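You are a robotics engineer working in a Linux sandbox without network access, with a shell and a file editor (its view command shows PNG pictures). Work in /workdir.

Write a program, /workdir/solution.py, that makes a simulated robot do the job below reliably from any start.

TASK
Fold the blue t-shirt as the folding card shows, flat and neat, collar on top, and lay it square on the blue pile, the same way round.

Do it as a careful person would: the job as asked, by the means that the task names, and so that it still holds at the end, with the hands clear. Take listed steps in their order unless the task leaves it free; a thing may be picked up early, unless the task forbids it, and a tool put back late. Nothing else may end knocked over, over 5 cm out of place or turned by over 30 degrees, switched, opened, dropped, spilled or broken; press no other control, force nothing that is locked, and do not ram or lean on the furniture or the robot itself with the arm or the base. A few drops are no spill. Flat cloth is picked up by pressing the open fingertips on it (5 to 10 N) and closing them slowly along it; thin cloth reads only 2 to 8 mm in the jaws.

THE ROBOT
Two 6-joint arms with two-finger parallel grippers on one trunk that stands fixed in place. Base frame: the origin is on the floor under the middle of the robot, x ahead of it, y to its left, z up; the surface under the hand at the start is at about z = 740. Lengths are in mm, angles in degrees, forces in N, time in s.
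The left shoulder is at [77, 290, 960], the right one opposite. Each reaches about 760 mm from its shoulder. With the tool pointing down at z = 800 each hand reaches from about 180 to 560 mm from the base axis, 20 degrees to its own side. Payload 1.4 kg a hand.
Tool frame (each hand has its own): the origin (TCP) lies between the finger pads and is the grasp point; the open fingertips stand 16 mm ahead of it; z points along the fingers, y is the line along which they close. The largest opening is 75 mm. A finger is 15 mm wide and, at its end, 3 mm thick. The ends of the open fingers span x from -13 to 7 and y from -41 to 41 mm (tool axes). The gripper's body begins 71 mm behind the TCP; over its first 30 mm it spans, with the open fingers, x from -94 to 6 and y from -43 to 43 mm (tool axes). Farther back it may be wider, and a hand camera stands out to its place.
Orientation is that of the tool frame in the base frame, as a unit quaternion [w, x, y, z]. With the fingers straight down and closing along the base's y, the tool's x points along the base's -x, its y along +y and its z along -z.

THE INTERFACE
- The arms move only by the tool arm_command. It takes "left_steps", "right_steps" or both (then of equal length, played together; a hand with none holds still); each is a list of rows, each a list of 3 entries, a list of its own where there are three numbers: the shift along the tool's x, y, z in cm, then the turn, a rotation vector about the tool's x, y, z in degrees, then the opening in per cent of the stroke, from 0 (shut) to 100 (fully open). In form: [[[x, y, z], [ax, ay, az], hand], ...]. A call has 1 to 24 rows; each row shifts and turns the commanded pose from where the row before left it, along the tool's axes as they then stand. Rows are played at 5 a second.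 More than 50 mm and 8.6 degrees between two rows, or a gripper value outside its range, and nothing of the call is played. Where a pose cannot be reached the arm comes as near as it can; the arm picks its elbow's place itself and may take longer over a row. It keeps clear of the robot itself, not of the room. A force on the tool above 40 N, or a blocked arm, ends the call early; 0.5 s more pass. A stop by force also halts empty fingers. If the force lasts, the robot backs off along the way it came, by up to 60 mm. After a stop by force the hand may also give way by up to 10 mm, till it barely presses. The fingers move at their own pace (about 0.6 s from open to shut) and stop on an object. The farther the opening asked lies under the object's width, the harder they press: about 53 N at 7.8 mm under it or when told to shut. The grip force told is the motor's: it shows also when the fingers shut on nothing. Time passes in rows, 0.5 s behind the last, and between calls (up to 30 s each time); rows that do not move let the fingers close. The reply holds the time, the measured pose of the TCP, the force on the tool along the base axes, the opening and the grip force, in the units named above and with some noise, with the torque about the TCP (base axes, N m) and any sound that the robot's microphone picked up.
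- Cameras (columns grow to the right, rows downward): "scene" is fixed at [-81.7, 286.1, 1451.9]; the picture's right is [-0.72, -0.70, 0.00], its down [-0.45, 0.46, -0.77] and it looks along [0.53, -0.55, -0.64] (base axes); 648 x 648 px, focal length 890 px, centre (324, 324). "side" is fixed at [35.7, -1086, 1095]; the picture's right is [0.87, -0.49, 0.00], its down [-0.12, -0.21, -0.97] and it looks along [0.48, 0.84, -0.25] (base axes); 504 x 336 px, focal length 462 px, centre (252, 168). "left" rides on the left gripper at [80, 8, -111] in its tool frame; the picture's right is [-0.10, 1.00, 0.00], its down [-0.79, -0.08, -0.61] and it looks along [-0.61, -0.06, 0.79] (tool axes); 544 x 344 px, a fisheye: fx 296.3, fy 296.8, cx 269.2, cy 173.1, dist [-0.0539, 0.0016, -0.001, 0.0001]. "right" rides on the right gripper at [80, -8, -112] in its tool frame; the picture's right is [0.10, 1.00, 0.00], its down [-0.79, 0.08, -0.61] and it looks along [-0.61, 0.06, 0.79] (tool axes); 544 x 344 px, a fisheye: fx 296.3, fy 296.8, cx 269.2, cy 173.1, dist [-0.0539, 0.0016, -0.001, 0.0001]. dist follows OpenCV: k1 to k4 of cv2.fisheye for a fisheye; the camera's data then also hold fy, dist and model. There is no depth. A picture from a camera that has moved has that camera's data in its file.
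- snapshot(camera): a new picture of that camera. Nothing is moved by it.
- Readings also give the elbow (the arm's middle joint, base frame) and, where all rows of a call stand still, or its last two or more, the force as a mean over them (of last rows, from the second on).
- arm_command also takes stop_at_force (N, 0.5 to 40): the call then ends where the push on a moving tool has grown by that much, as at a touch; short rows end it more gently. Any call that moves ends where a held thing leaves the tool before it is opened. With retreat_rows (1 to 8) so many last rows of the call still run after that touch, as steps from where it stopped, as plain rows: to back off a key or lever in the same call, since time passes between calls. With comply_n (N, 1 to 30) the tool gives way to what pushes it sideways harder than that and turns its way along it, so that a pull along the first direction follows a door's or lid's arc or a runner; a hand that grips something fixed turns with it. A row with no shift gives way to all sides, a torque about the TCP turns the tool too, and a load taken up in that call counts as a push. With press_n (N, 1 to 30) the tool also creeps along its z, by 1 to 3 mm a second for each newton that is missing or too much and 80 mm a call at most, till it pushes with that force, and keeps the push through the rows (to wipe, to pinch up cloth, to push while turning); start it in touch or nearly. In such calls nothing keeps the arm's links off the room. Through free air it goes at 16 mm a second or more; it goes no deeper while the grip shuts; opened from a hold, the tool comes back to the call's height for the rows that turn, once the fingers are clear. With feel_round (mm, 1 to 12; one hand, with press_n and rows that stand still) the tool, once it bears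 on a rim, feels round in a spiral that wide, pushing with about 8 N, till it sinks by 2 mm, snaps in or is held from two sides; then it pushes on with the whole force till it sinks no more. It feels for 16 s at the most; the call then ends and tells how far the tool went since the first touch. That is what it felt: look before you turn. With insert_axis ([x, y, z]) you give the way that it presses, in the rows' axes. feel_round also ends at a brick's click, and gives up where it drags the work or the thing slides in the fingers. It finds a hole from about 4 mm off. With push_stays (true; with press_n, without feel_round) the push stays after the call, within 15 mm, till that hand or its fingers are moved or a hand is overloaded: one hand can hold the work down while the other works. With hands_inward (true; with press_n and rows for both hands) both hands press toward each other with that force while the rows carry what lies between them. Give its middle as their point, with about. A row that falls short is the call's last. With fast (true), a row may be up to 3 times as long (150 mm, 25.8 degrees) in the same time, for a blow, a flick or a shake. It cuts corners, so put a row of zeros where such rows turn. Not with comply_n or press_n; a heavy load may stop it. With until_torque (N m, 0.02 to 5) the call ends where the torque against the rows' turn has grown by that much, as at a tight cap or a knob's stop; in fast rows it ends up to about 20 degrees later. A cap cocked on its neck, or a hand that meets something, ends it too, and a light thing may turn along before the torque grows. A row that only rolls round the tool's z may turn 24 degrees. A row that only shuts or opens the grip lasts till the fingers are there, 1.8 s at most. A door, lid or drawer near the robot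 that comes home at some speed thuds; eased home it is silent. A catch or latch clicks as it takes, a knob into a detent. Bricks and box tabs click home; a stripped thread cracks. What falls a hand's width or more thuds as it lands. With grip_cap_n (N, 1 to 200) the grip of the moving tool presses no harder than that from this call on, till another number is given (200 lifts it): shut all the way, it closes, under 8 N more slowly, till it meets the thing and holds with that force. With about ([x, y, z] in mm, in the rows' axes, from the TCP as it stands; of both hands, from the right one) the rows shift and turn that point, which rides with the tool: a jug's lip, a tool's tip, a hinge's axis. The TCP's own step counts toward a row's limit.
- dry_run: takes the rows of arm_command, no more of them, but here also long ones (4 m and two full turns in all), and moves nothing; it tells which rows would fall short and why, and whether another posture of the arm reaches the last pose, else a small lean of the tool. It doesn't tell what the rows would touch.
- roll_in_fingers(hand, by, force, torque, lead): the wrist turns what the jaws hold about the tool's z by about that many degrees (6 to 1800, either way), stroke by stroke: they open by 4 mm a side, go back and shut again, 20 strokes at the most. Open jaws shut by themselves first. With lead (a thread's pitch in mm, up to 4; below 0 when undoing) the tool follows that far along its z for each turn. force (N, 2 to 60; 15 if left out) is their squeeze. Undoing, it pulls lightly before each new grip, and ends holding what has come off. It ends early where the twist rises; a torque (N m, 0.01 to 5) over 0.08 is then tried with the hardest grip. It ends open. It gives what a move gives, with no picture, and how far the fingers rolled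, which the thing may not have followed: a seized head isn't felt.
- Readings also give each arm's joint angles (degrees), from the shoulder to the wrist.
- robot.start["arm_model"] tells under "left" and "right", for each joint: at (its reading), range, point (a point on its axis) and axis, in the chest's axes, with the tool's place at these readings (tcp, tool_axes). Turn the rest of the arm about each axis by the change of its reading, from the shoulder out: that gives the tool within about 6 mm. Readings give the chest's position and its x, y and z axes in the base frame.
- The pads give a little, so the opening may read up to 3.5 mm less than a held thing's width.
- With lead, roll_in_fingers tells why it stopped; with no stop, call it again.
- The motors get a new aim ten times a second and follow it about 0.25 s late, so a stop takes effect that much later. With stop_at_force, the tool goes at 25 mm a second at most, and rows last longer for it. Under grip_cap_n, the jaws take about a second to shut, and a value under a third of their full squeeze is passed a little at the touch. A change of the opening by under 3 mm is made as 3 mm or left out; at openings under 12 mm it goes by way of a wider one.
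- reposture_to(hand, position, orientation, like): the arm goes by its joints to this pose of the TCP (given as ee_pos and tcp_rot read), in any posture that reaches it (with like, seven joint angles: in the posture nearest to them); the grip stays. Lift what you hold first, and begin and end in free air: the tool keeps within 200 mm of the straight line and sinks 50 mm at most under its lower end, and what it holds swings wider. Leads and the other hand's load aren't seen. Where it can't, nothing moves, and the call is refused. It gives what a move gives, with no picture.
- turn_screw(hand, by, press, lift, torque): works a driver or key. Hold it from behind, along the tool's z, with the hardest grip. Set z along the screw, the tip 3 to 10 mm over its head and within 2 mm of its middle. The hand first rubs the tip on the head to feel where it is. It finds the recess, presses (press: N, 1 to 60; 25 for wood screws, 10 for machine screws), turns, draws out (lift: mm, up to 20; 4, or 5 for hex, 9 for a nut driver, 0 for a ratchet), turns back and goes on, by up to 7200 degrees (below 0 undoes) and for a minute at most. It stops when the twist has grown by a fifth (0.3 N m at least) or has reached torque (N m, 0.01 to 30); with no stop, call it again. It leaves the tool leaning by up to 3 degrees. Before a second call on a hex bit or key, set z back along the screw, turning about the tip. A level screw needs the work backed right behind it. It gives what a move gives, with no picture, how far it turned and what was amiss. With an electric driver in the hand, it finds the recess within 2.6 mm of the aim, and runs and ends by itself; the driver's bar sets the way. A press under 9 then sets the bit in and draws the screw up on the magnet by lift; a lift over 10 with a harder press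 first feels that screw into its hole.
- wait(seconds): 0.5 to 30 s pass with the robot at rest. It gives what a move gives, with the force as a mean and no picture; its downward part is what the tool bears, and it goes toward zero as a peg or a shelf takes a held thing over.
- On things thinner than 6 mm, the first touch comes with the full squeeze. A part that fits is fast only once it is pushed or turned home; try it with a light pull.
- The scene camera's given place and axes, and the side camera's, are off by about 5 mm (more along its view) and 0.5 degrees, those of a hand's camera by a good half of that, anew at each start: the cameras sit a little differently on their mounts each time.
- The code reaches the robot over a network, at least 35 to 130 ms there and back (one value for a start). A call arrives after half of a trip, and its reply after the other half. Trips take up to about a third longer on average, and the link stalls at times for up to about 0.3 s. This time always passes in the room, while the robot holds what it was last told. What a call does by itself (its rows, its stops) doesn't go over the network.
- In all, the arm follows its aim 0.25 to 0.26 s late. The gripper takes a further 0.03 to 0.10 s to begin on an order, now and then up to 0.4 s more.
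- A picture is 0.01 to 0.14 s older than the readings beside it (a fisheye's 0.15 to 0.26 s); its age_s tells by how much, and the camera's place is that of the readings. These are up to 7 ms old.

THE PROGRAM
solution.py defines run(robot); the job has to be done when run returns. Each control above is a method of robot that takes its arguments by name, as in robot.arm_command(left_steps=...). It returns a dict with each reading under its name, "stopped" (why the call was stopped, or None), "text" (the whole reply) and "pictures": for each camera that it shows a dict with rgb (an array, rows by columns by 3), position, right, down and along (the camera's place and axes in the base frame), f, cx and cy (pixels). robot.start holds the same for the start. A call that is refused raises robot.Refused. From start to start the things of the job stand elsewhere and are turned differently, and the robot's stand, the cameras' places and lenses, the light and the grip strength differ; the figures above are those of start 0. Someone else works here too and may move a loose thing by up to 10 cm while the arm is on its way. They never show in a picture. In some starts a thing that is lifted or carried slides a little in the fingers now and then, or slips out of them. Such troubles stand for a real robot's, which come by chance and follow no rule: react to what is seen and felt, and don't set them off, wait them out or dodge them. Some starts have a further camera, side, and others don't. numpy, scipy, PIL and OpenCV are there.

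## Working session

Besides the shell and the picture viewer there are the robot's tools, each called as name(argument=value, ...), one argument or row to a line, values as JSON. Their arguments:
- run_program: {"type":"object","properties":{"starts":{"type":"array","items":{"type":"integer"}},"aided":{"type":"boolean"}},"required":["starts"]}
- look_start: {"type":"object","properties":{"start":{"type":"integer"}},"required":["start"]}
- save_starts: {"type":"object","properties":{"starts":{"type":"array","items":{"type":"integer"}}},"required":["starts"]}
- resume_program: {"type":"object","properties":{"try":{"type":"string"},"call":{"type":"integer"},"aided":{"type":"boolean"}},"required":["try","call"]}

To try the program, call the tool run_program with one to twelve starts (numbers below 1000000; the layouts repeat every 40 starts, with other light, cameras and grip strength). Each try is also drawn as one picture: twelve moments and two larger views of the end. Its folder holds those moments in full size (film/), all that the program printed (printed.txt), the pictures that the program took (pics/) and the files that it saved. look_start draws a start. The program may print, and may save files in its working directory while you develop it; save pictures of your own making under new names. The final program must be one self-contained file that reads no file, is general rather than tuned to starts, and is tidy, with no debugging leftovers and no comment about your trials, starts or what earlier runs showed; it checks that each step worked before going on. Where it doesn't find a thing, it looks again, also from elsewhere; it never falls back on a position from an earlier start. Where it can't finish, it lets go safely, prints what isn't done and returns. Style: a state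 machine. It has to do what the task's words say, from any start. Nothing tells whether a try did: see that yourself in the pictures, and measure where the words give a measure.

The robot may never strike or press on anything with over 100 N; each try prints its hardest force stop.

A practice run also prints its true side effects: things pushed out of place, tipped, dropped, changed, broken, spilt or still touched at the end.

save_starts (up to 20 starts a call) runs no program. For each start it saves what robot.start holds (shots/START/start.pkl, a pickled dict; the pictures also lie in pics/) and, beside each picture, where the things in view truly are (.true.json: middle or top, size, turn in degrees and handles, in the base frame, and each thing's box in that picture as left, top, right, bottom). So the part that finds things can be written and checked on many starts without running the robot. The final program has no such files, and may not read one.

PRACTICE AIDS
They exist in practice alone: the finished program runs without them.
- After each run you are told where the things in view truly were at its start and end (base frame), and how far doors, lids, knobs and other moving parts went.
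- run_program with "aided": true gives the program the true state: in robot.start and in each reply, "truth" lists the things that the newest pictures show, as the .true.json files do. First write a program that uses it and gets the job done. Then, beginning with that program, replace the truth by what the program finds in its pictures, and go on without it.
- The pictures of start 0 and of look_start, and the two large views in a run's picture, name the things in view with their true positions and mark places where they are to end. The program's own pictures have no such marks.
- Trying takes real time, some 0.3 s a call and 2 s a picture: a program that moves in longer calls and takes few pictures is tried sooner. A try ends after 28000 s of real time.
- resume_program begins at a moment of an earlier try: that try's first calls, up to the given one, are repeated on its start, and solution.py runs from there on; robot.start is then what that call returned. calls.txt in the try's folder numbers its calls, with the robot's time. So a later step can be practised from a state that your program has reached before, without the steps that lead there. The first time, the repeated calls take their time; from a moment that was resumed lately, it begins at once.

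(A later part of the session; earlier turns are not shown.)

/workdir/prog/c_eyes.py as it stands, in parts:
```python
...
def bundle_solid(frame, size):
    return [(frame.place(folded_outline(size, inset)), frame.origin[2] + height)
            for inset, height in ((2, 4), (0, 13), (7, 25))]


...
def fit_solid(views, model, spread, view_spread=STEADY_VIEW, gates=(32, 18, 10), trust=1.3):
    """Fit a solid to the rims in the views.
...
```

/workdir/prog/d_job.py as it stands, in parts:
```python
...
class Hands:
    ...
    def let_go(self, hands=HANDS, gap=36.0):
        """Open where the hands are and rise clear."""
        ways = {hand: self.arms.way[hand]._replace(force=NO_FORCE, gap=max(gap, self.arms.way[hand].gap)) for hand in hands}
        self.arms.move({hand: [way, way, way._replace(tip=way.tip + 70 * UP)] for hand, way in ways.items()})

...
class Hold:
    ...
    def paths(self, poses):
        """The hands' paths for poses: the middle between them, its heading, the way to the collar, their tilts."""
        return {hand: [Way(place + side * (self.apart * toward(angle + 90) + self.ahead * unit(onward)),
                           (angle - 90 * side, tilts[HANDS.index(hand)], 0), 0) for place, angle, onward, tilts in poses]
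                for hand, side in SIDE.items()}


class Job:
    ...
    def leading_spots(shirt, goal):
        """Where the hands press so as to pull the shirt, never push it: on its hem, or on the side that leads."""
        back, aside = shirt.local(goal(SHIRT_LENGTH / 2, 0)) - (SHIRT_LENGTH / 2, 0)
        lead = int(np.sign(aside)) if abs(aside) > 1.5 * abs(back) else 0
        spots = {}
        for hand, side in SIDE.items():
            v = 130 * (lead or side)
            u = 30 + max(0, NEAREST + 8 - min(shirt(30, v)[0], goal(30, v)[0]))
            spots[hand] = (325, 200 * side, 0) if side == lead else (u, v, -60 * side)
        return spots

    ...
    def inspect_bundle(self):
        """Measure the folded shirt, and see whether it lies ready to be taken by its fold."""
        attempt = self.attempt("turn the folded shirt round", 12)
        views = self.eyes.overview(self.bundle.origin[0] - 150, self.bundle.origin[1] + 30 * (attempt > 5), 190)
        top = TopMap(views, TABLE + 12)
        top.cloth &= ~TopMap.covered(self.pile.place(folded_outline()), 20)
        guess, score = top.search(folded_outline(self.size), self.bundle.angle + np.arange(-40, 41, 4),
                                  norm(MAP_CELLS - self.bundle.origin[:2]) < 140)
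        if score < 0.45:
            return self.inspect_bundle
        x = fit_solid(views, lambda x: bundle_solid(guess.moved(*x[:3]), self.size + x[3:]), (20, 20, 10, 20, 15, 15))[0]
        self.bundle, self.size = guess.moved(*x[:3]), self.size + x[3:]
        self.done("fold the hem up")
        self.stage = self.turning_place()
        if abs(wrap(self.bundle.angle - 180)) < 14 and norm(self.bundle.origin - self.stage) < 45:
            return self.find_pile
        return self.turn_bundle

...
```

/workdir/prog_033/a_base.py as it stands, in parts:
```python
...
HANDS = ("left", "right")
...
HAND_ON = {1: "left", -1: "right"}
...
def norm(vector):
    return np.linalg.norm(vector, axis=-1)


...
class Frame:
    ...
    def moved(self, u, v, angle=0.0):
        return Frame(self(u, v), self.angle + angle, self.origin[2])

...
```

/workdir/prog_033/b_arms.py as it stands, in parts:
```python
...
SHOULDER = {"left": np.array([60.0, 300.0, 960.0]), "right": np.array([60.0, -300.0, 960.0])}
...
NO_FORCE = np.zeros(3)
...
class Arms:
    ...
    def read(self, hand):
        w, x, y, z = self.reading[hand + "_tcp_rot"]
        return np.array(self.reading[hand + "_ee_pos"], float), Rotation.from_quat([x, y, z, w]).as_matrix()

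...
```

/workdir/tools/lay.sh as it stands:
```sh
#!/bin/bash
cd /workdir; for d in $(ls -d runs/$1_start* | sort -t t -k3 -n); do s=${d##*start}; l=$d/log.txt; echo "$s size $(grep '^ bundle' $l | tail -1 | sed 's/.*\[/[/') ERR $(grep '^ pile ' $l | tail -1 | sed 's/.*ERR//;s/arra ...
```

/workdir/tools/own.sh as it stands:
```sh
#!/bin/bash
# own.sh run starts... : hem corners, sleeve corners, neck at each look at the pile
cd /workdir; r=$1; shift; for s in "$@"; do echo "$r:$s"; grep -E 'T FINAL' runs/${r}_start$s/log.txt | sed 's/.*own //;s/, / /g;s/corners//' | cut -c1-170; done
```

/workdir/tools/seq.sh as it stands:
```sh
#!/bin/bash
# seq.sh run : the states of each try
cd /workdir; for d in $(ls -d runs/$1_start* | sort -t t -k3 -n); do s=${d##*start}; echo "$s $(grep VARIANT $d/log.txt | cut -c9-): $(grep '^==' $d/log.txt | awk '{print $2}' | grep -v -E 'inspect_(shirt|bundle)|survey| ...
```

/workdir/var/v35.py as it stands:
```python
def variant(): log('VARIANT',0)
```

```bash
cd /workdir; for d in runs/036_start*; do s=${d##*start}; grep -A2 "== draw_near" $d/log.txt | grep "#10 push" | cut -c1-140 | sed "s/^/$s /"; done; tools/seq.sh 035 | cut -c1-250
```

```text
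241  #10 push t26 | r [662 -34 747] A[4 43 4] e[4 4 8] r[-0 1 1] F[-0 0 1] g60.2 | l [366 30 747] A[-60 15 0] e[-2 0 -0] r[1 -0 -0] F[-0 0 1] g6
255  #10 push t23 | r [539 -63 747] A[-5 14 2] e[-5 0 -3] r[-1 -1 -1] F[-8 -3 1] g61.4 | l [284 31 747] A[-65 0 0] e[-4 1 -0] r[1 -1 -0] F[0 1 2
266  #10 push t24 | r [548 -52 747] A[6 16 2] e[-1 1 2] r[-0 0 -0] F[-5 -1 3] g59.9 | l [254 -13 747] A[-54 0 0] e[-3 1 1] r[0 -1 0] F[0 1 1] g5
271  #10 push t24 | r [623 -71 747] A[3 31 0] e[-2 -3 -1] r[-0 -1 -0] F[-8 -3 2] g59.9 | l [327 -8 747] A[-59 2 -1] e[-2 2 -1] r[1 -1 0] F[-4 4 
273  #10 push t20 | r [570 -13 747] A[13 26 0] e[-2 -2 -1] r[0 -0 -0] F[-6 -3 2] g60.1 | l [300 5 747] A[-48 5 -0] e[-1 -0 -1] r[1 -0 -0] F[-1 1
295  #10 push t25 | r [538 -61 747] A[-6 14 2] e[-2 1 0] r[-1 -0 -0] F[-6 -3 -0] g61.3 | l [283 34 747] A[-66 0 0] e[-2 2 -1] r[1 -1 0] F[1 0 1]
306  #10 push t25 | r [545 -52 747] A[6 16 0] e[-1 0 3] r[-0 -0 0] F[-8 -5 1] g59.8 | l [254 -10 747] A[-54 0 0] e[-2 2 -0] r[1 -1 0] F[0 0 1] g
313  #10 push t24 | r [568 -12 747] A[12 24 2] e[-1 -0 1] r[-1 -0 -0] F[-8 -4 1] g60.1 | l [281 0 747] A[-49 2 -0] e[1 1 -0] r[1 0 0] F[-1 0 2] 
335  #10 push t23 | r [542 -66 747] A[-5 14 3] e[2 3 7] r[-1 1 0] F[-1 -0 0] g59.0 | l [282 27 747] A[-65 0 0] e[-2 2 -2] r[1 -1 0] F[0 -0 1] g6
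353  #10 push t23 | r [569 -10 747] A[11 26 2] e[2 -0 4] r[-1 0 1] F[-5 -3 1] g60.0 | l [291 6 747] A[-49 4 0] e[-1 4 -1] r[-0 -0 1] F[-1 0 2] g
206 0: sidex2 hem turnx3 lay ip square_up ip square_up ip   [0!] neck [92 -12 2] corners [[70 -101] [86 104] [-110 79] [-118 -68]] top 41
209 0: sidex2 make_room hem turnx3 lay ip square_up ip square_up ip   [0!] neck [97 -26 2] corners [[71 -104] [107 60] [-117 87] [-109 -59]] top 48
210 0: sidex2 make_room hem turnx3 lay ip square_up ip   [1!] neck [96 -7 2] corners [[-113 -65] [79 -97] [93 83] [-92 74]] top 43
213 0: sidex2 hem turnx3 lay ip square_up ip   [0!] neck [92 9 2] corners [[62 -87] [97 97] [-113 96] [-112 -66]] top 49
216 0: sidex2 hem turnx3 lay ip square_up ip   [0!] neck [93 5 3] corners [[75 -92] [99 88] [-124 91] [-124 -63]] top 41
219 0: sidex2 hem turnx3 lay ip square_up ip square_up ip square_up ip   [0!] neck [87 25 2] corners [[-108 -68] [96 -62] [76 100] [-112 78]] top 43
220 0: sidex2 hem turnx3 lay square_up ip square_up ip square_up ip   [3!] neck [74 11 2] corners [[98 -35] [64 86] [-188 76] [-207 -64]] top 30
221 0: sidex2 hem turnx3 lay ip square_up ip   [0!] neck [70 5 2] corners [[-115 -54] [66 -90] [78 92] [-116 93]] top 46
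222 0: sidex3 hem turnx3 lay square_up ip square_up ip square_up ip square_up ip   [0!] neck [90 -2 2] corners [[93 -60] [85 78] [-136 102] [-155 -58]] top 40
226 0: sidex2 make_room hem turnx3 lay ip square_up ip   [0!] neck [91 1 2] corners [[-122 -69] [74 -99] [91 89] [-108 85]] top 43
230 0: sidex2 make_room hem turnx3 lay ip square_up ip square_up ip   [0!] neck [89 4 2] corners [[-107 -78] [85 -92] [74 92] [-110 83]] top 39
233 0: sidex2 tuck_in make_room hemx2 turnx3 lay ip square_up ip   [0!] neck [117 -5 0] corners [[-116 -75] [97 -106] [96 131] [-91 89]] top 36
```

```bash
cd /workdir; cp -r prog prog_036; python3 - <<'E'
p='prog/d_job.py'; s=open(p).read()
s=s.replace('''        lead = int(np.sign(aside)) if abs(aside) > 1.5 * abs(back) else 0
        spots = {}
''','''        lead, spots = 1 if aside > 0 else -1, {}
        if abs(aside) < 1.5 * abs(back) or norm((shirt(325, 200 * lead) - SHOULDER[HAND_ON[lead]])[:2]) > 620:
            lead = 0
''')
s=s.replace('''        ways = {hand: self.arms.way[hand]._replace(force=NO_FORCE, gap=max(gap, self.arms.way[hand].gap)) for hand in hands}
''','''        ways = {hand: way._replace(force=NO_FORCE, gap=max(gap, way.gap))
                for hand, way in self.arms.way.items() if hand in hands}
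''')
s=s.replace('''                           (angle - 90 * side, tilts[HANDS.index(hand)], 0), 0) for place, angle, onward, tilts in poses]
''','''                           (angle - 90 * side, tilts[HANDS.index(hand)], 0), 0)
                       for place, angle, onward, tilts in poses]
''')
s=s.replace('''        x = fit_solid(views, lambda x: bundle_solid(guess.moved(*x[:3]), self.size + x[3:]), (20, 20, 10, 20, 15, 15))[0]
''','''        x = fit_solid(views, lambda x: bundle_solid(guess.moved(*x[:3]), self.size + x[3:]),
                      (20, 20, 10, 20, 15, 15))[0]
''')
open(p,'w').write(s)
E
awk 'length>120{print FILENAME":"FNR}' prog/[a-d]*.py; tools/mk.sh var/v35.py
```

```text
(no output)
```

run_program(
  starts=[260,262,249,256,253,393,259,375,281,276,277,279],
  aided=true,
)

```text
start 260: the program ran to its end; ended at 300 s after 176 calls; force stops 0; side effects: none; picture: runs/037_start260/film.png
truly, at the start (base frame, mm): blue t-shirt middle [422.0, 16.0, 742.0], its own corners (two of the hem, then the upper outer ends) [[209.0, -175.0, 742.0], [174.0, 156.0, 742.0], [510.0, 279.0, 743.0], [563.0, -223.0, 743.0]], the middle of its top edge [624.0, 37.0, 742.0], 100% lying open; folded blue t-shirt middle [379.0, -488.0, 792.0], turned -102.0 degrees; folded blue t-shirt middle [388.0, -499.0, 771.0], turned -101.0 degrees; folded blue t-shirt middle [383.0, -491.0, 750.0], turned -104.0 degrees
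truly, at the end (base frame, mm): blue t-shirt middle [325.0, -476.0, 805.0], its own corners (two of the hem, then the upper outer ends) [[279.0, -384.0, 800.0], [350.0, -497.0, 806.0], [361.0, -434.0, 803.0], [380.0, -520.0, 807.0]], the middle of its top edge [484.0, -521.0, 804.0], 29% lying open; folded blue t-shirt middle [380.0, -489.0, 792.0], turned -102.0 degrees; folded blue t-shirt middle [388.0, -499.0, 771.0], turned -101.0 degrees; folded blue t-shirt middle [383.0, -491.0, 750.0], turned -104.0 degrees; grey tote middle [596.0, 600.0, 777.0], turned 0.0 degrees; folding card middle [686.0, -494.0, 873.0], turned -86.0 degrees

start 262: the program ran to its end; ended at 240 s after 140 calls; force stops 0; side effects: none; picture: runs/037_start262/film.png
truly, at the start (base frame, mm): blue t-shirt middle [470.0, 10.0, 742.0], its own corners (two of the hem, then the upper outer ends) [[279.0, -202.0, 742.0], [209.0, 124.0, 742.0], [529.0, 281.0, 743.0], [635.0, -212.0, 743.0]], the middle of its top edge [668.0, 53.0, 742.0], 100% lying open; folded blue t-shirt middle [364.0, -456.0, 792.0], turned -109.0 degrees; folded blue t-shirt middle [371.0, -463.0, 771.0], turned -108.0 degrees; folded blue t-shirt middle [367.0, -454.0, 750.0], turned -111.0 degrees
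truly, at the end (base frame, mm): blue t-shirt middle [344.0, -448.0, 816.0], its own corners (two of the hem, then the upper outer ends) [[424.0, -427.0, 804.0], [402.0, -514.0, 808.0], [422.0, -439.0, 817.0], [399.0, -509.0, 817.0]], the middle of its top edge [452.0, -482.0, 804.0], 26% lying open; folded blue t-shirt middle [364.0, -456.0, 792.0], turned -109.0 degrees; folded blue t-shirt middle [372.0, -463.0, 771.0], turned -108.0 degrees; folded blue t-shirt middle [367.0, -454.0, 750.0], turned -111.0 degrees; grey tote middle [596.0, 600.0, 777.0], turned 0.0 degrees; folding card middle [715.0, -432.0, 873.0], turned -89.0 degrees

start 249: the program ran to its end; ended at 283 s after 160 calls; force stops 0; side effects: none; picture: runs/037_start249/film.png
truly, at the start (base frame, mm): blue t-shirt middle [452.0, -28.0, 742.0], its own corners (two of the hem, then the upper outer ends) [[189.0, -138.0, 742.0], [264.0, 187.0, 742.0], [621.0, 192.0, 743.0], [507.0, -299.0, 743.0]], the middle of its top edge [650.0, -73.0, 742.0], 100% lying open; folded blue t-shirt middle [341.0, -473.0, 792.0], turned -87.0 degrees; folded blue t-shirt middle [353.0, -471.0, 771.0], turned -85.0 degrees; folded blue t-shirt middle [347.0, -468.0, 750.0], turned -88.0 degrees
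truly, at the end (base frame, mm): blue t-shirt middle [311.0, -474.0, 817.0], its own corners (two of the hem, then the upper outer ends) [[373.0, -433.0, 804.0], [394.0, -516.0, 809.0], [367.0, -428.0, 816.0], [365.0, -533.0, 823.0]], the middle of its top edge [427.0, -463.0, 804.0], 25% lying open; folded blue t-shirt middle [341.0, -473.0, 792.0], turned -86.0 degrees; folded blue t-shirt middle [354.0, -471.0, 771.0], turned -85.0 degrees; folded blue t-shirt middle [347.0, -468.0, 750.0], turned -88.0 degrees; grey tote middle [596.0, 550.0, 777.0], turned 0.0 degrees

start 256: the program ran to its end; ended at 234 s after 134 calls; force stops 0; side effects: none; picture: runs/037_start256/film.png
truly, at the start (base frame, mm): blue t-shirt middle [505.0, -29.0, 742.0], its own corners (two of the hem, then the upper outer ends) [[284.0, -208.0, 742.0], [264.0, 124.0, 742.0], [605.0, 230.0, 743.0], [634.0, -274.0, 743.0]], the middle of its top edge [708.0, -17.0, 742.0], 100% lying open; folded blue t-shirt middle [401.0, -421.0, 792.0], turned -94.0 degrees; folded blue t-shirt middle [411.0, -426.0, 771.0], turned -93.0 degrees; folded blue t-shirt middle [405.0, -422.0, 750.0], turned -96.0 degrees
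truly, at the end (base frame, mm): blue t-shirt middle [371.0, -415.0, 819.0], its own corners (two of the hem, then the upper outer ends) [[457.0, -391.0, 805.0], [446.0, -416.0, 804.0], [419.0, -357.0, 817.0], [422.0, -473.0, 818.0]], the middle of its top edge [460.0, -431.0, 804.0], 23% lying open; folded blue t-shirt middle [401.0, -421.0, 792.0], turned -94.0 degrees; folded blue t-shirt middle [411.0, -426.0, 771.0], turned -93.0 degrees; folded blue t-shirt middle [405.0, -422.0, 750.0], turned -96.0 degrees

start 253: the program ran to its end; ended at 249 s after 151 calls; force stops 0; side effects: none; picture: runs/037_start253/film.png
truly, at the start (base frame, mm): blue t-shirt middle [474.0, 47.0, 742.0], its own corners (two of the hem, then the upper outer ends) [[229.0, -98.0, 742.0], [258.0, 234.0, 742.0], [611.0, 288.0, 743.0], [566.0, -214.0, 743.0]], the middle of its top edge [676.0, 29.0, 742.0], 100% lying open; folded blue t-shirt middle [400.0, -386.0, 792.0], turned -107.0 degrees; folded blue t-shirt middle [408.0, -394.0, 771.0], turned -106.0 degrees; folded blue t-shirt middle [403.0, -385.0, 750.0], turned -109.0 degrees
truly, at the end (base frame, mm): blue t-shirt middle [381.0, -368.0, 816.0], its own corners (two of the hem, then the upper outer ends) [[464.0, -361.0, 807.0], [440.0, -452.0, 805.0], [440.0, -321.0, 818.0], [433.0, -426.0, 812.0]], the middle of its top edge [505.0, -397.0, 804.0], 27% lying open; folded blue t-shirt middle [401.0, -388.0, 792.0], turned -107.0 degrees; folded blue t-shirt middle [409.0, -395.0, 771.0], turned -106.0 degrees; folded blue t-shirt middle [404.0, -386.0, 750.0], turned -109.0 degrees

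start 393: the program ran to its end; ended at 227 s after 126 calls; force stops 0; side effects: none; picture: runs/037_start393/film.png
truly, at the start (base frame, mm): blue t-shirt middle [432.0, 162.0, 742.0], its own corners (two of the hem, then the upper outer ends) [[239.0, -48.0, 742.0], [172.0, 279.0, 742.0], [494.0, 432.0, 743.0], [595.0, -62.0, 743.0]], the middle of its top edge [631.0, 203.0, 742.0], 100% lying open; folded blue t-shirt middle [310.0, -328.0, 792.0], turned -84.0 degrees; folded blue t-shirt middle [323.0, -323.0, 771.0], turned -83.0 degrees; folded blue t-shirt middle [316.0, -320.0, 750.0], turned -85.0 degrees
truly, at the end (base frame, mm): blue t-shirt middle [292.0, -333.0, 816.0], its own corners (two of the hem, then the upper outer ends) [[359.0, -262.0, 807.0], [363.0, -378.0, 818.0], [349.0, -285.0, 814.0], [349.0, -366.0, 816.0]], the middle of its top edge [402.0, -312.0, 804.0], 27% lying open; folded blue t-shirt middle [310.0, -328.0, 792.0], turned -84.0 degrees; folded blue t-shirt middle [323.0, -323.0, 771.0], turned -83.0 degrees; folded blue t-shirt middle [316.0, -320.0, 750.0], turned -85.0 degrees; folding card middle [633.0, -429.0, 873.0], turned -75.0 degrees

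start 259: the program ran to its end; ended at 241 s after 143 calls; force stops 0; side effects: none; picture: runs/037_start259/film.png
truly, at the start (base frame, mm): blue t-shirt middle [466.0, 70.0, 742.0], its own corners (two of the hem, then the upper outer ends) [[241.0, -105.0, 742.0], [228.0, 228.0, 742.0], [571.0, 327.0, 743.0], [589.0, -177.0, 743.0]], the middle of its top edge [669.0, 78.0, 742.0], 100% lying open; folded blue t-shirt middle [371.0, -415.0, 792.0], turned -73.0 degrees; folded blue t-shirt middle [382.0, -413.0, 771.0], turned -72.0 degrees; folded blue t-shirt middle [375.0, -408.0, 750.0], turned -74.0 degrees
truly, at the end (base frame, mm): blue t-shirt middle [357.0, -421.0, 816.0], its own corners (two of the hem, then the upper outer ends) [[407.0, -327.0, 806.0], [443.0, -444.0, 812.0], [410.0, -362.0, 808.0], [420.0, -461.0, 820.0]], the middle of its top edge [463.0, -384.0, 804.0], 26% lying open; folded blue t-shirt middle [371.0, -414.0, 792.0], turned -73.0 degrees; folded blue t-shirt middle [382.0, -413.0, 771.0], turned -72.0 degrees; folded blue t-shirt middle [375.0, -408.0, 750.0], turned -74.0 degrees; folding card middle [681.0, -410.0, 873.0], turned -94.0 degrees

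start 375: the program ran to its end; ended at 235 s after 140 calls; force stops 0; side effects: none; picture: runs/037_start375/film.png
truly, at the start (base frame, mm): blue t-shirt middle [462.0, 138.0, 742.0], its own corners (two of the hem, then the upper outer ends) [[215.0, -4.0, 742.0], [249.0, 327.0, 742.0], [602.0, 378.0, 743.0], [551.0, -125.0, 743.0]], the middle of its top edge [664.0, 118.0, 742.0], 100% lying open; folded blue t-shirt middle [327.0, -326.0, 792.0], turned -113.0 degrees; folded blue t-shirt middle [335.0, -331.0, 771.0], turned -112.0 degrees; folded blue t-shirt middle [331.0, -322.0, 750.0], turned -114.0 degrees
truly, at the end (base frame, mm): blue t-shirt middle [315.0, -319.0, 816.0], its own corners (two of the hem, then the upper outer ends) [[435.0, -283.0, 807.0], [372.0, -400.0, 812.0], [382.0, -297.0, 807.0], [336.0, -359.0, 815.0]], the middle of its top edge [412.0, -367.0, 806.0], 26% lying open; folded blue t-shirt middle [327.0, -326.0, 792.0], turned -113.0 degrees; folded blue t-shirt middle [335.0, -331.0, 771.0], turned -112.0 degrees; folded blue t-shirt middle [331.0, -322.0, 750.0], turned -114.0 degrees; folding card middle [652.0, -420.0, 873.0], turned -101.0 degrees

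start 281: the program ran to its end; ended at 263 s after 157 calls; force stops 0; side effects: none; picture: runs/037_start281/film.png
truly, at the start (base frame, mm): blue t-shirt middle [561.0, 158.0, 742.0], its own corners (two of the hem, then the upper outer ends) [[331.0, -11.0, 742.0], [328.0, 322.0, 742.0], [674.0, 411.0, 743.0], [678.0, -94.0, 743.0]], the middle of its top edge [764.0, 160.0, 742.0], 100% lying open; folded blue t-shirt middle [428.0, -342.0, 792.0], turned -94.0 degrees; folded blue t-shirt middle [438.0, -346.0, 771.0], turned -92.0 degrees; folded blue t-shirt middle [432.0, -342.0, 750.0], turned -95.0 degrees
truly, at the end (base frame, mm): blue t-shirt middle [409.0, -335.0, 816.0], its own corners (two of the hem, then the upper outer ends) [[493.0, -322.0, 808.0], [458.0, -417.0, 807.0], [477.0, -285.0, 819.0], [456.0, -383.0, 817.0]], the middle of its top edge [537.0, -336.0, 804.0], 30% lying open; folded blue t-shirt middle [428.0, -342.0, 792.0], turned -94.0 degrees; folded blue t-shirt middle [438.0, -346.0, 771.0], turned -92.0 degrees; folded blue t-shirt middle [432.0, -342.0, 750.0], turned -95.0 degrees

start 276: the program ran to its end; ended at 199 s after 119 calls; force stops 0; side effects: none; picture: runs/037_start276/film.png
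truly, at the start (base frame, mm): blue t-shirt middle [468.0, 29.0, 742.0], its own corners (two of the hem, then the upper outer ends) [[268.0, -174.0, 742.0], [212.0, 154.0, 742.0], [535.0, 295.0, 742.0], [624.0, -201.0, 742.0]], the middle of its top edge [668.0, 63.0, 742.0], 100% lying open; folded blue t-shirt middle [333.0, -375.0, 792.0], turned -104.0 degrees; folded blue t-shirt middle [342.0, -385.0, 771.0], turned -103.0 degrees; folded blue t-shirt middle [337.0, -376.0, 750.0], turned -105.0 degrees
truly, at the end (base frame, mm): blue t-shirt middle [321.0, -374.0, 817.0], its own corners (two of the hem, then the upper outer ends) [[405.0, -336.0, 806.0], [384.0, -424.0, 812.0], [387.0, -305.0, 812.0], [369.0, -434.0, 831.0]], the middle of its top edge [432.0, -402.0, 804.0], 24% lying open; folded blue t-shirt middle [333.0, -375.0, 792.0], turned -104.0 degrees; folded blue t-shirt middle [342.0, -385.0, 771.0], turned -103.0 degrees; folded blue t-shirt middle [337.0, -376.0, 750.0], turned -105.0 degrees; folding card middle [682.0, -495.0, 873.0], turned -84.0 degrees

start 277: the program ran to its end; ended at 266 s after 164 calls; force stops 0; side effects: none; picture: runs/037_start277/film.png
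truly, at the start (base frame, mm): blue t-shirt middle [499.0, 69.0, 742.0], its own corners (two of the hem, then the upper outer ends) [[280.0, -113.0, 742.0], [256.0, 219.0, 742.0], [596.0, 329.0, 743.0], [632.0, -174.0, 743.0]], the middle of its top edge [701.0, 84.0, 742.0], 100% lying open; folded blue t-shirt middle [380.0, -378.0, 792.0], turned -87.0 degrees; folded blue t-shirt middle [392.0, -376.0, 771.0], turned -86.0 degrees; folded blue t-shirt middle [386.0, -373.0, 750.0], turned -88.0 degrees
truly, at the end (base frame, mm): blue t-shirt middle [371.0, -375.0, 812.0], its own corners (two of the hem, then the upper outer ends) [[439.0, -270.0, 767.0], [415.0, -425.0, 812.0], [423.0, -342.0, 808.0], [470.0, -320.0, 803.0]], the middle of its top edge [485.0, -410.0, 804.0], 33% lying open; folded blue t-shirt middle [380.0, -378.0, 792.0], turned -87.0 degrees; folded blue t-shirt middle [392.0, -376.0, 771.0], turned -86.0 degrees; folded blue t-shirt middle [386.0, -373.0, 750.0], turned -88.0 degrees

start 279: the program ran to its end; ended at 292 s after 169 calls; force stops 0; side effects: none; picture: runs/037_start279/film.png
truly, at the start (base frame, mm): blue t-shirt middle [423.0, 45.0, 742.0], its own corners (two of the hem, then the upper outer ends) [[221.0, -157.0, 742.0], [168.0, 172.0, 742.0], [496.0, 312.0, 743.0], [577.0, -183.0, 743.0]], the middle of its top edge [623.0, 77.0, 742.0], 100% lying open; folded blue t-shirt middle [367.0, -445.0, 792.0], turned -92.0 degrees; folded blue t-shirt middle [377.0, -448.0, 771.0], turned -91.0 degrees; folded blue t-shirt middle [371.0, -444.0, 750.0], turned -94.0 degrees; folding card middle [685.0, -372.0, 873.0], turned -87.0 degrees
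truly, at the end (base frame, mm): blue t-shirt middle [339.0, -439.0, 816.0], its own corners (two of the hem, then the upper outer ends) [[437.0, -425.0, 809.0], [401.0, -502.0, 809.0], [403.0, -388.0, 814.0], [384.0, -497.0, 814.0]], the middle of its top edge [451.0, -434.0, 804.0], 26% lying open; folded blue t-shirt middle [367.0, -445.0, 792.0], turned -92.0 degrees; folded blue t-shirt middle [377.0, -448.0, 771.0], turned -91.0 degrees; folded blue t-shirt middle [371.0, -444.0, 750.0], turned -94.0 degrees; folding card middle [697.0, -389.0, 873.0], turned -89.0 degrees
```

```bash
cd /workdir; tools/seq.sh 037 | cut -c1-250; python3 tools/top.py v/t37.png 037:260 037:262 037:249 037:256 037:253 037:393 037:259 037:375 037:281 037:276 037:277 037:279
```

```text
249 0: sidex2 make_room hem turnx3 lay ip square_up ip square_up ip   [0!] neck [86 4 2] corners [[-117 -74] [71 -85] [79 94] [-120 84]] top 43
253 0: sidex2 hem turnx3 lay ip square_up ip square_up ip   [1!] neck [102 22 2] corners [[90 -68] [87 100] [-123 92] [-115 -62]] top 42
256 0: sidex2 hem turnx3 lay ip square_up ip   [0!] neck [60 -6 2] corners [[62 -92] [83 87] [-121 82] [-107 -71]] top 44
259 0: sidex2 hem turnx3 lay ip square_up ip square_up ip   [0!] neck [97 2 2] corners [[-111 -77] [78 -105] [91 89] [-103 71]] top 37
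260 0: sidex2 make_room hem turnx3 lay square_up ip square_up ip square_up ip square_up ip   [0!] neck [108 -10 2] corners [[108 -64] [88 78] [-153 89] [-136 -83]] top 34
262 0: sidex2 hem turnx3 lay square_up ip square_up ip   [0!] neck [92 4 2] corners [[69 -102] [72 92] [-111 79] [-120 -66]] top 41
276 0: sidex2 hem turnx3 lay ip   [0!] neck [103 -2 2] corners [[103 -83] [88 88] [-107 64] [-98 -82]] top 37
277 0: sidex2 hemx2 turnx3 lay ip   [0!] neck [103 -37 2] corners [[74 -122] [85 125] [-88 87] [-116 -80]] top 36
279 0: sidex2 make_roomx2 hem turnx3 lay ip square_up ip square_up ip   [0!] neck [84 14 2] corners [[71 -86] [81 94] [-118 88] [-131 -60]] top 34
281 0: sidex2 tuck_in hemx2 turnx3 lay ip   [1!] neck [108 14 2] corners [[99 -84] [108 94] [-104 96] [-113 -76]] top 49
375 0: sidex2 hem turnx3 lay ip square_up ip   [0!] neck [94 -5 4] corners [[93 -86] [84 106] [-106 79] [-100 -82]] top 37
393 0: sidex2 hem turnx3 lay ip   [0!] neck [93 6 2] corners [[-108 -79] [90 -95] [80 96] [-118 68]] top 36
```

View /workdir/v/t37.png

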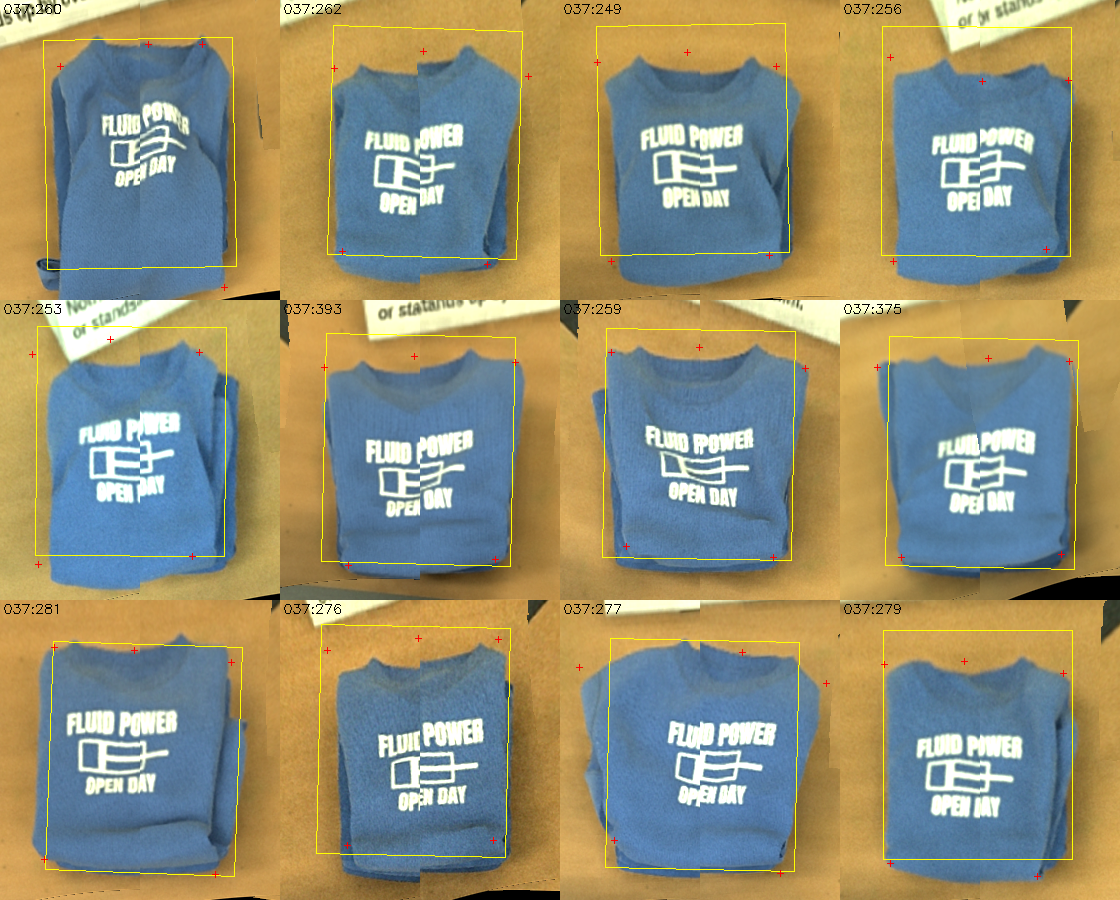

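```bash
cd /workdir; tools/own.sh 037 277 281 256 253 | cut -c1-220; tools/lay.sh 037 | cut -c1-200
```

```text
037:277
[[65 105 -35] [32 -49 10] [45 34 6] [93 53 1]] neck [103 -37 2]  [[74 -122] [85 125] [-88 87] [-116 -80]] top 36
037:281
[[63 24 6] [35 -73 5] [45 60 17] [31 -39 15]] neck [108 14 2]  [[99 -84] [108 94] [-104 96] [-113 -76]] top 49
037:256
[[46 31 11] [45 7 4] [7 65 20] [16 -52 29]] neck [57 -3 3]  [[51 -90] [59 93] [-133 83] [-122 -70]] top 43
[[54 34 3] [45 8 2] [13 65 15] [25 -50 16]] neck [60 -6 2]  [[62 -92] [83 87] [-121 82] [-107 -71]] top 44
037:253
[[47 42 8] [40 -43 8] [14 74 17] [31 -28 23]] neck [72 27 2]  [[74 -64] [69 105] [-137 86] [-121 -61]] top 42
[[52 44 6] [55 -50 3] [17 75 14] [43 -27 14]] neck [95 23 2]  [[88 -67] [83 102] [-128 91] [-115 -62]] top 43
[[52 44 5] [56 -50 3] [18 75 16] [42 -27 10]] neck [102 22 2]  [[90 -68] [87 100] [-123 92] [-115 -62]] top 42
249 size [220.8 173.9 167.8] ERR  [-11.2 -7.4] -0.1 tips   [[-118 56 33] [-124 -53 19]]
    T lay neck [50 -2 2]  [[-118 -72] [39 -98] [50 87] [-115 84]] top 46 
    T FINAL neck [51 -1 2]  [[-146 -63] [40 -97] [50 87] [-142 74]] top 44  print [-33 -3] -1.8 neck [77 -7] over [1 13 35]
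    T FINAL neck [80 0 2]  [[-122 -71] [64 -90] [75 92] [-124 84]] top 43  print [-11 -3] -1.4 neck [99 -5] over [2 11 19]
    T FINAL neck [86 4 2]  [[-117 -74] [71 -85] [79 94] [-120 84]] top 43  print [-6 0] 0.0 neck [104 0] over [5 9 16]
253 size [227.7 174.2 173.2] ERR  [-7.4 -10.9] 0.4 tips   [[-118 54 32] [-117 -67 20]]
    T lay neck [79 17 2]  [[77 -75] [77 95] [-117 80] [-100 -74]] top 41 
    T FINAL neck [72 27 2]  [[74 -64] [69 105] [-137 86] [-121 -61]] top 42  print [-21 3] 1.6 neck [89 6] over [8 6 25]
    T FINAL neck [95 23 2]  [[88 -67] [83 102] [-128 91] [-115 -62]] top 43  print [-9 3] 1.3 neck [101 5] over [6 5 22]
    T FINAL neck [102 22 2]  [[90 -68] [87 100] [-123 92] [-115 -62]] top 42  print [-8 1] 0.5 neck [102 2] over [5 7 20]
256 size [216.7 158.3 181.5] ERR  [-9.3 -4 ] 0.4 tips   [[-128 59 23] [-116 -54 17]]
    T lay neck [57 -5 5]  [[48 -91] [58 91] [-118 85] [-107 -69]] top 43 
    T FINAL neck [57 -3 3]  [[51 -90] [59 93] [-133 83] [-122 -70]] top 43  print [-25 -1] -0.5 neck [85 -2] over [2 2 25]
    T FINAL neck [60 -6 2]  [[62 -92] [83 87] [-121 82] [-107 -71]] top 44  print [-5 -1] -0.5 neck [105 -2] over [-1 2 14]
259 size [223.8 160.9 166.4] ERR  [-5.5 -0.5] 1.0 tips   [[-87 49 30] [-88 -55 20]]
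    T lay neck [92 -29 2]  [[-104 -74] [64 -124] [101 61] [-81 72]] top 48 
    T FINAL neck [92 -29 2]  [[-116 -75] [65 -122] [100 61] [-100 66]] top 38  print [0 -15] -7.8 neck [109 -30] over [-0 39 1]
    T FINAL neck [96 -6 2]  [[-114 -77] [80 -106] [93 82] [-107 65]] top 37  print [-0 -5] -2.7 neck [110 -10] over [14 25 2]
    T FINAL neck [97 2 2]  [[-111 -77] [78 -105] [91 89] [-103 71]] top 37  print [0 -0] -0.2 neck [110 -1] over [19 18 1]
260 size [222.1 178.8 186.3] ERR  [3.9 -1.3] -0.8 tips   [[-173 85 20] [-173 -33 17]]
    T lay neck [-38 27 2]  [[-46 -70] [-43 114] [-210 103] [-189 -60]] top 36 
    T FINAL neck [19 15 2]  [[-2 -76] [-4 94] [-213 65] [-166 -86]] top 35  print [-71 4] 1.8 neck [39 7] over [-0 -4 nan]
    T FINAL neck [73 8 2]  [[74 -47] [47 94] [-175 84] [-145 -78]] top 38  print [-33 4] 2.3 neck [77 9] over [3 -3 55]
    T FINAL neck [100 -6 2]  [[99 -62] [80 80] [-160 89] [-141 -77]] top 36  print [-19 4] 1.9 neck [91 7] over [1 -3 43]
    T FINAL neck [108 -10 2]  [[108 -64] [88 78] [-153 89] [-136 -83]] top 34  print [-19 4] 1.8 neck [91 7] over [1 -2 41]
262 size [223 160.7 172.1] ERR  [-7.7 4.1] 1.5 tips   [[-156 72 30] [-154 -34 16]]
    T lay neck [11 15 5]  [[1 -89] [3 97] [-169 87] [-160 -59]] top 46 
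    T FINAL neck [81 -7 2]  [[61 -105] [72 73] [-113 80] [-131 -64]] top 40  print [-12 -7] -3.8 neck [98 -15] over [-3 12 19]
    T FINAL neck [92 4 2]  [[69 -102] [72 92] [-111 79] [-120 -66]] top 41  print [-4 -3] -1.8 neck [106 -7] over [-1 9 12]
276 size [225.6 163.3 164.6] ERR  [-9.7 -7.2] 1.3 tips   [[-91 38 31] [-96 -63 18]]
    T lay neck [102 -3 2]  [[107 -75] [88 87] [-89 61] [-88 -83]] top 49 
    T FINAL neck [103 -2 2]  [[103 -83] [88 88] [-107 64] [-98 -82]] top 37  print [-4 -3] -1.5 neck [106 -6] over [-5 2 12]
277 size [221.6 171.2 185.6] ERR  [4.5 2.3] 1.2 tips   [[-80 59 25] [-81 -62 19]]
    T lay neck [102 -38 2]  [[-98 -87] [105 -94] [83 126] [-84 85]] top 41 
    T FINAL neck [103 -37 2]  [[74 -122] [85 125] [-88 87] [-116 -80]] top 36  print [0 -2] -1.2 neck [110 -5] over [32 31 7]
279 size [222.3 170.1 172.1] ERR  [-5.5 -2.4] -0.0 tips   [[-117 63 31] [-121 -46 19]]
    T lay neck [50 23 3]  [[-123 -69] [52 -76] [38 106] [-126 88]] top 46 
    T FINAL neck [52 24 4]  [[-147 -66] [53 -75] [38 106] [-152 79]] top 37  print [-35 7] 3.4 neck [74 13] over [13 -0 34]
    T FINAL neck [82 15 3]  [[69 -85] [77 95] [-119 87] [-132 -61]] top 34  print [-9 3] 1.3 neck [101 5] over [7 3 14]
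    T FINAL neck [84 14 2]  [[71 -86] [81 94] [-118 88] [-131 -60]] top 34  print [-8 2] 1.2 neck [102 5] over [6 3 13]
281 size [235.6 173.1 179.9] ERR  [8.3 3.8] 2.0 tips   [[-77 54 32] [-76 -60 22]]
    T lay neck [112 -2 1]  [[107 -93] [110 79] [-95 78] [-100 -90]] top 42 
    T FINAL neck [108 14 2]  [[99 -84] [108 94] [-104 96] [-113 -76]] top 49  print [-0 2] 1.1 neck [110 4] over [13 14 4]
375 size [208 181.3 189.3] ERR  [2.5 1.5] 1.0 tips   [[-77 53 27] [-81 -59 20]]
    T lay neck [81 -1 11]  [[86 -82] [83 107] [-87 78] [-90 -80]] top 42 
    T FINAL neck [84 -3 8]  [[87 -83] [84 107] [-108 79] [-100 -81]] top 41  print [-9 5] 3.0 neck [101 11] over [15 -0 7]
    T FINAL neck [94 -5 4]  [[93 -86] [84 106] [-106 79] [-100 -82]] top 37  print [-3 4] 2.0 neck [107 7] over [15 -0 7]
393 size [221 178.2 171.6] ERR  [-0.9 -2 ] 1.2 tips   [[-82 49 32] [-82 -62 19]]
    T lay neck [90 8 2]  [[-88 -83] [90 -94] [79 97] [-102 70]] top 43 
    T FINAL neck [93 6 2]  [[-108 -79] [90 -95] [80 96] [-118 68]] top 36  print [-5 -2] -1.0 neck [105 -4] over [8 15 8]
```

```bash
cd /workdir; awk '/== fold_hem/{f=1} /== turn_bundle/{if(f)exit} f' runs/037_start277/log.txt | grep -v search | cut -c1-215; echo; grep -A3 "== inspect_shirt" -A9 runs/037_start277/log.txt | grep -E " T |shirt \[" | cut -c1-220
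```

```text
== fold_hem call 46 t81 real508
 #47 travel t88 | r [264 -27 825] A[95 35 0] e[2 1 -3] r[-0 -1 -1] F[-1 1 1] g73.3 | l [254 86 825] A[-85 35 0] e[2 3 -1] r[0 -1 0] F[-1 -1 2] g74.8 
 #48 pinch t89 | r [264 -27 775] A[95 35 0] e[-0 -1 -5] r[0 -0 -0] F[0 0 2] g73.3 | l [254 86 775] A[-85 35 0] e[-2 4 -1] r[-1 -0 -0] F[-1 -1 2] g74.8 
 shift left [3.6 -12.2 0 ]
 shift right [-3.9 -0.9 0 ]
 #51 pinch t91 | r [260 -28 769] A[95 35 0] e[3 2 -0] r[1 0 -1] F[1 -2 2] g36.4 | l [258 74 769] A[-85 35 0] e[-2 -1 -2] r[0 -0 -1] F[-1 2 2] g35.9 
 #52 bear t92 | r [260 -28 744] A[95 35 0] e[5 4 4] r[0 1 -1] F[-1 -2 9] g36.3 | l [258 74 744] A[-85 35 0] e[3 -6 2] r[1 0 -1] F[-1 1 10] g35.9 
 #53 bear t94 | r [260 -28 744] A[95 35 0] e[5 5 4] r[0 1 -2] F[-1 -3 9] g36.3 | l [258 74 744] A[-85 35 0] e[3 -7 3] r[1 1 -0] F[0 1 9] g35.9 
 #54 pinch t96 | r [269 -27 744] A[95 35 0] e[5 8 4] r[1 2 -2] F[-4 -0 8] g5.5 | l [267 75 744] A[-85 35 0] e[-2 -7 2] r[-1 1 -1] F[-4 1 6] g2.4 
 #57 let_go t98 | r [269 -27 814] A[95 35 0] e[3 7 5] r[1 2 -1] F[-1 0 -1] g36.4 | l [267 75 814] A[-85 35 0] e[7 -9 6] r[-1 2 2] F[-0 1 -1] g36.4 
== inspect_shirt call 57 t98 real655
 #58 travel t102 | r [257 -88 939] A[0 0 0] e[-2 -1 -3] r[-0 -0 -1] F[-4 -2 -1] g72.5 | l [257 182 939] A[0 0 0] e[-2 1 -2] r[0 -0 0] F[-2 2 -2] g72.5 
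 shirt [242.3 27.7] 5.7 (1, -1) {1: array([79.5, 86.3]), -1: array([77.1, 95.8])} None
 T inspect_shirt own [[7, -69, 14], [10, 63, 7], [343, -77, 15], [346, 41, 10]] neck [416, -12, 3] corners [[-5, -77], [407, -104], [415, 70], [-3, 71]] top 29
== fold_hem call 61 t102 real669
 #62 travel t112 | r [269 -23 825] A[96 37 0] e[0 -1 -2] r[0 -1 -0] F[-2 1 1] g72.5 | l [259 85 825] A[-84 37 0] e[0 2 -2] r[-0 -1 0] F[-1 -0 1] g72.5 
 #63 pinch t113 | r [269 -23 775] A[96 37 0] e[-2 -2 -2] r[1 -1 0] F[-1 -0 1] g72.5 | l [259 85 775] A[-84 37 0] e[-4 3 -3] r[-0 -1 -0] F[-0 -1 2] g72.5 
 shift left [2.7 -11.8 0 ]
 shift right [0.6 -6 0 ]
 #66 pinch t115 | r [270 -29 769] A[96 37 0] e[2 2 -1] r[0 -0 -1] F[1 0 2] g36.4 | l [261 73 769] A[-84 37 0] e[3 -4 0] r[0 0 -1] F[0 2 1] g36.4 
 #67 bear t117 | r [270 -29 744] A[96 37 0] e[3 5 3] r[1 1 -1] F[-2 -1 8] g35.5 | l [261 73 744] A[-84 37 0] e[2 -3 2] r[1 0 -1] F[-2 2 9] g36.4 
 #68 bear t118 | r [270 -29 744] A[96 37 0] e[3 5 3] r[1 1 -1] F[-2 -0 10] g35.5 | l [261 73 744] A[-84 37 0] e[2 -3 1] r[1 0 -1] F[-2 3 10] g36.4 
 #69 pinch t121 | r [279 -28 744] A[96 37 0] e[1 7 3] r[1 1 0] F[-4 -2 10] g5.8 | l [270 74 744] A[-84 37 0] e[2 -6 1] r[-1 1 -0] F[-4 2 8] g4.6 
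 #72 fold_hem t123 | r [249 -31 756] A[96 37 0] e[6 3 0] r[-1 1 -0] F[3 2 -3] g5.7 | l [240 71 756] A[-84 37 0] e[5 -3 1] r[0 0 -0] F[2 0 -2] g4.6 
 #73 lay_over t127 | r [589 6 772] A[96 37 -15] e[-4 2 2] r[0 0 0] F[-1 1 2] g5.5 | l [579 108 772] A[-84 37 15] e[-1 -1 3] r[-0 -0 -1] F[0 -0 2] g4.5 
 #74 release t129 | r [589 6 842] A[96 37 -16] e[3 -1 3] r[-0 0 -2] F[0 -1 -1] g28.1 | l [579 108 842] A[-84 37 15] e[4 -4 9] r[-0 1 1] F[4 -1 1] g28.1 
== inspect_bundle call 74 t129 real884
 #75 travel t134 | r [423 -78 929] A[-0 2 2] e[-2 -2 -4] r[-0 -1 -1] F[5 3 2] g74.0 | l [423 192 929] A[0 0 0] e[-2 2 -5] r[0 -1 1] F[-2 0 -2] g74.1 
 bundle [542.5 45.8] 3.5 [210.9 177.7 196.1]
 T inspect_bundle own [[52, -57, 35], [63, 62, 42], [21, -71, 12], [24, 45, 6]] neck [93, -6, 3] corners [[-96, -97], [86, -98], [87, 80], [-115, 75]] top 54

 shirt [231.6 24.8] 4.4 () {1: array([92., 92]), -1: array([92., 92])} None
 T inspect_shirt own [[-11, -168, 3], [-3, 162, 3], [338, 244, 3], [337, -258, 3]] neck [424, -8, 3] corners [[-11, -168], [337, -258], [338, 244], [-3, 162]] top 8
 shirt [236.6 20.8] 5.4 (-1,) {1: array([92., 92]), -1: array([75 , 86.7])} None
 T inspect_shirt own [[5, -73, 16], [-4, 164, 4], [342, 244, 2], [355, 49, 12]] neck [425, -9, 3] corners [[-3, -80], [413, -100], [342, 244], [-4, 164]] top 29
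 shirt [236.9 29.8] 5.1 (1, -1) {1: array([78.5, 83 ]), -1: array([83.4, 91.8])} None
 T inspect_shirt own [[4, -80, 15], [7, 64, 13], [356, -76, 15], [352, 42, 10]] neck [423, -8, 3] corners [[-5, -88], [417, -101], [415, 78], [-3, 72]] top 29
 shirt [242.3 27.7] 5.7 (1, -1) {1: array([79.5, 86.3]), -1: array([77.1, 95.8])} None
 T inspect_shirt own [[7, -69, 14], [10, 63, 7], [343, -77, 15], [346, 41, 10]] neck [416, -12, 3] corners [[-5, -77], [407, -104], [415, 70], [-3, 71]] top 29
```

```bash
cd /workdir; grep -E "==| T |shirt \[|bundle \[|shift|!" runs/037_start281/log.txt | awk '/== turn_bundle/{exit} 1' | cut -c1-215; cat tools/rv.py | head -30
```

```text
== survey call 0 t0 real0
 shirt [332.9 159.6] 1.8 () {} None
 T survey own [[-7, -170, 3], [0, 162, 3], [349, 241, 4], [337, -264, 4]] neck [431, -13, 3] corners [[-7, -170], [337, -264], [349, 241], [0, 162]] top 9
== draw_near call 8 t11 real59
== inspect_shirt call 15 t28 real216
 shirt [259.1 53.5] 2.0 () {1: array([92., 92]), -1: array([92., 92])} None
 T inspect_shirt own [[-14, -158, 7], [39, 166, 4], [336, 243, 3], [330, -261, 3]] neck [421, -10, 3] corners [[320, -269], [336, 243], [39, 166], [-14, -158]] top 28
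== fold_side call 19 t32 real230
 shift right [5.8 -1.1 0 ]
== inspect_shirt call 28 t53 real393
 shirt [278.9 46.7] 5.2 (-1,) {1: array([92., 92]), -1: array([85.3, 80.8])} None
 T inspect_shirt own [[-11, -39, 8], [18, 169, 4], [335, 243, 2], [340, 54, 11]] neck [420, -10, 3] corners [[-10, -88], [413, -91], [335, 243], [18, 169]] top 23
== fold_side call 32 t57 real406
 shift left [-13.2 2.8 0 ]
== inspect_shirt call 41 t77 real544
 shirt [278.2 56.2] 5.7 (1, -1) {1: array([81.6, 85 ]), -1: array([98.4, 88.3])} [60.7 146.5]
 T inspect_shirt own [[-10, -46, 8], [56, 150, 4], [352, -80, 14], [333, 39, 18]] neck [420, -10, 3] corners [[-11, -99], [413, -97], [412, 79], [56, 150]] top 33
== tuck_in call 45 t81 real559
== inspect_shirt call 53 t100 real670
 shirt [279.6 45.9] 6.7 (1, -1) {1: array([77.3, 90.7]), -1: array([87.8, 85.7])} None
 T inspect_shirt own [[-11, -35, 8], [65, 1, 17], [349, -75, 14], [334, 43, 18]] neck [419, -7, 3] corners [[-12, -87], [411, -95], [413, 82], [5, 65]] top 38
== fold_hem call 57 t102 real680
 shift left [14.9 -19.9 0 ]
 shift right [-6.2 5.8 0 ]
== inspect_shirt call 68 t119 real804
 shirt [285 48.5] 6.4 (1, -1) {1: array([76.3, 92.2]), -1: array([87.3, 85.1])} None
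 T inspect_shirt own [[-11, -33, 19], [59, -3, 15], [344, -75, 14], [328, 43, 18]] neck [414, -8, 3] corners [[-10, -87], [406, -94], [407, 82], [0, 59]] top 32
== fold_hem call 72 t123 real819
 shift left [9.4 -16.6 0 ]
 shift right [-1.4 3.9 0 ]
== inspect_bundle call 85 t148 real982
 bundle [539.1 60.9] 6.2 [219.4 174.2 203.7]
 T inspect_bundle own [[75, -10, 37], [68, 25, 17], [19, -84, 14], [16, 37, 15]] neck [97, -25, 3] corners [[-110, -93], [85, -106], [100, 65], [-115, 83]] top 53
# rv.py out run 'starts' state:k ... : rectified top views (left half from the left hand) in the job's frame
import sys; sys.path.insert(0,'/workdir/tools'); from t30 import *
out,run=sys.argv[1:3]; K=float(os.environ.get('K',.7)); rows=[]
for grp in sys.argv[3].split('/'):
  for a in sys.argv[4:]:
    name,k=a.split(':'); ims=[]
    for s in grp.split():
        try: vs,J=group(run,s,name,int(k))
        except IndexError: continue
        vs=[v for v in vs if v.camera in HANDS]; sh=name=='inspect_shirt'; F=J['shirt' if sh else 'bundle']; lev=TABLE+(8 if sh else 18); R=(470,-30) if sh else (140,-135)
        uu,vv=np.meshgrid(np.arange(*R,-1/K),np.arange(135,-135,-1/K),indexing='ij'); cells=F.place(np.dstack([uu,vv])); acc=[]
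        for v in vs:
            px=v.pixels(np.dstack([cells,np.full(uu.shape,lev)])); im=cv2.remap(v.lens['rgb'][:,:,::-1].copy(),px[...,0],px[...,1],cv2.INTER_CUBIC).astype(np.float32)
            acc.append((np.clip(im*min(2.5,215/np.percentile(im.max(2),85)),0,255),v.sample(v.shown,cells,lev),F.local(v.origin)[1]))
        acc.sort(key=lambda t:-t[2]); useL=np.where(acc[0][1]&acc[1][1],vv>0,acc[0][1]); im=np.ascontiguousarray(np.where(useL[...,None],acc[0][0],acc[1][0]).astype(np.uint8))
        T=vs[-1].lens['truth'].get('shirt')
        if T:
            q=F.local(np.array(T['own_corners']+[T['neck']]))
            for p in np.c_[(135-q[:,1])*K,(R[0]-q[:,0])*K].round().astype(int): cv2.drawMarker(im,tuple(map(int,p)),(0,0,255),cv2.MARKER_CROSS,5)
        cv2.putText(im,s,(3,13),0,.45,(0,0,0),1); ims.append(im)
    rows.append(ims)
grid(rows,out)
```

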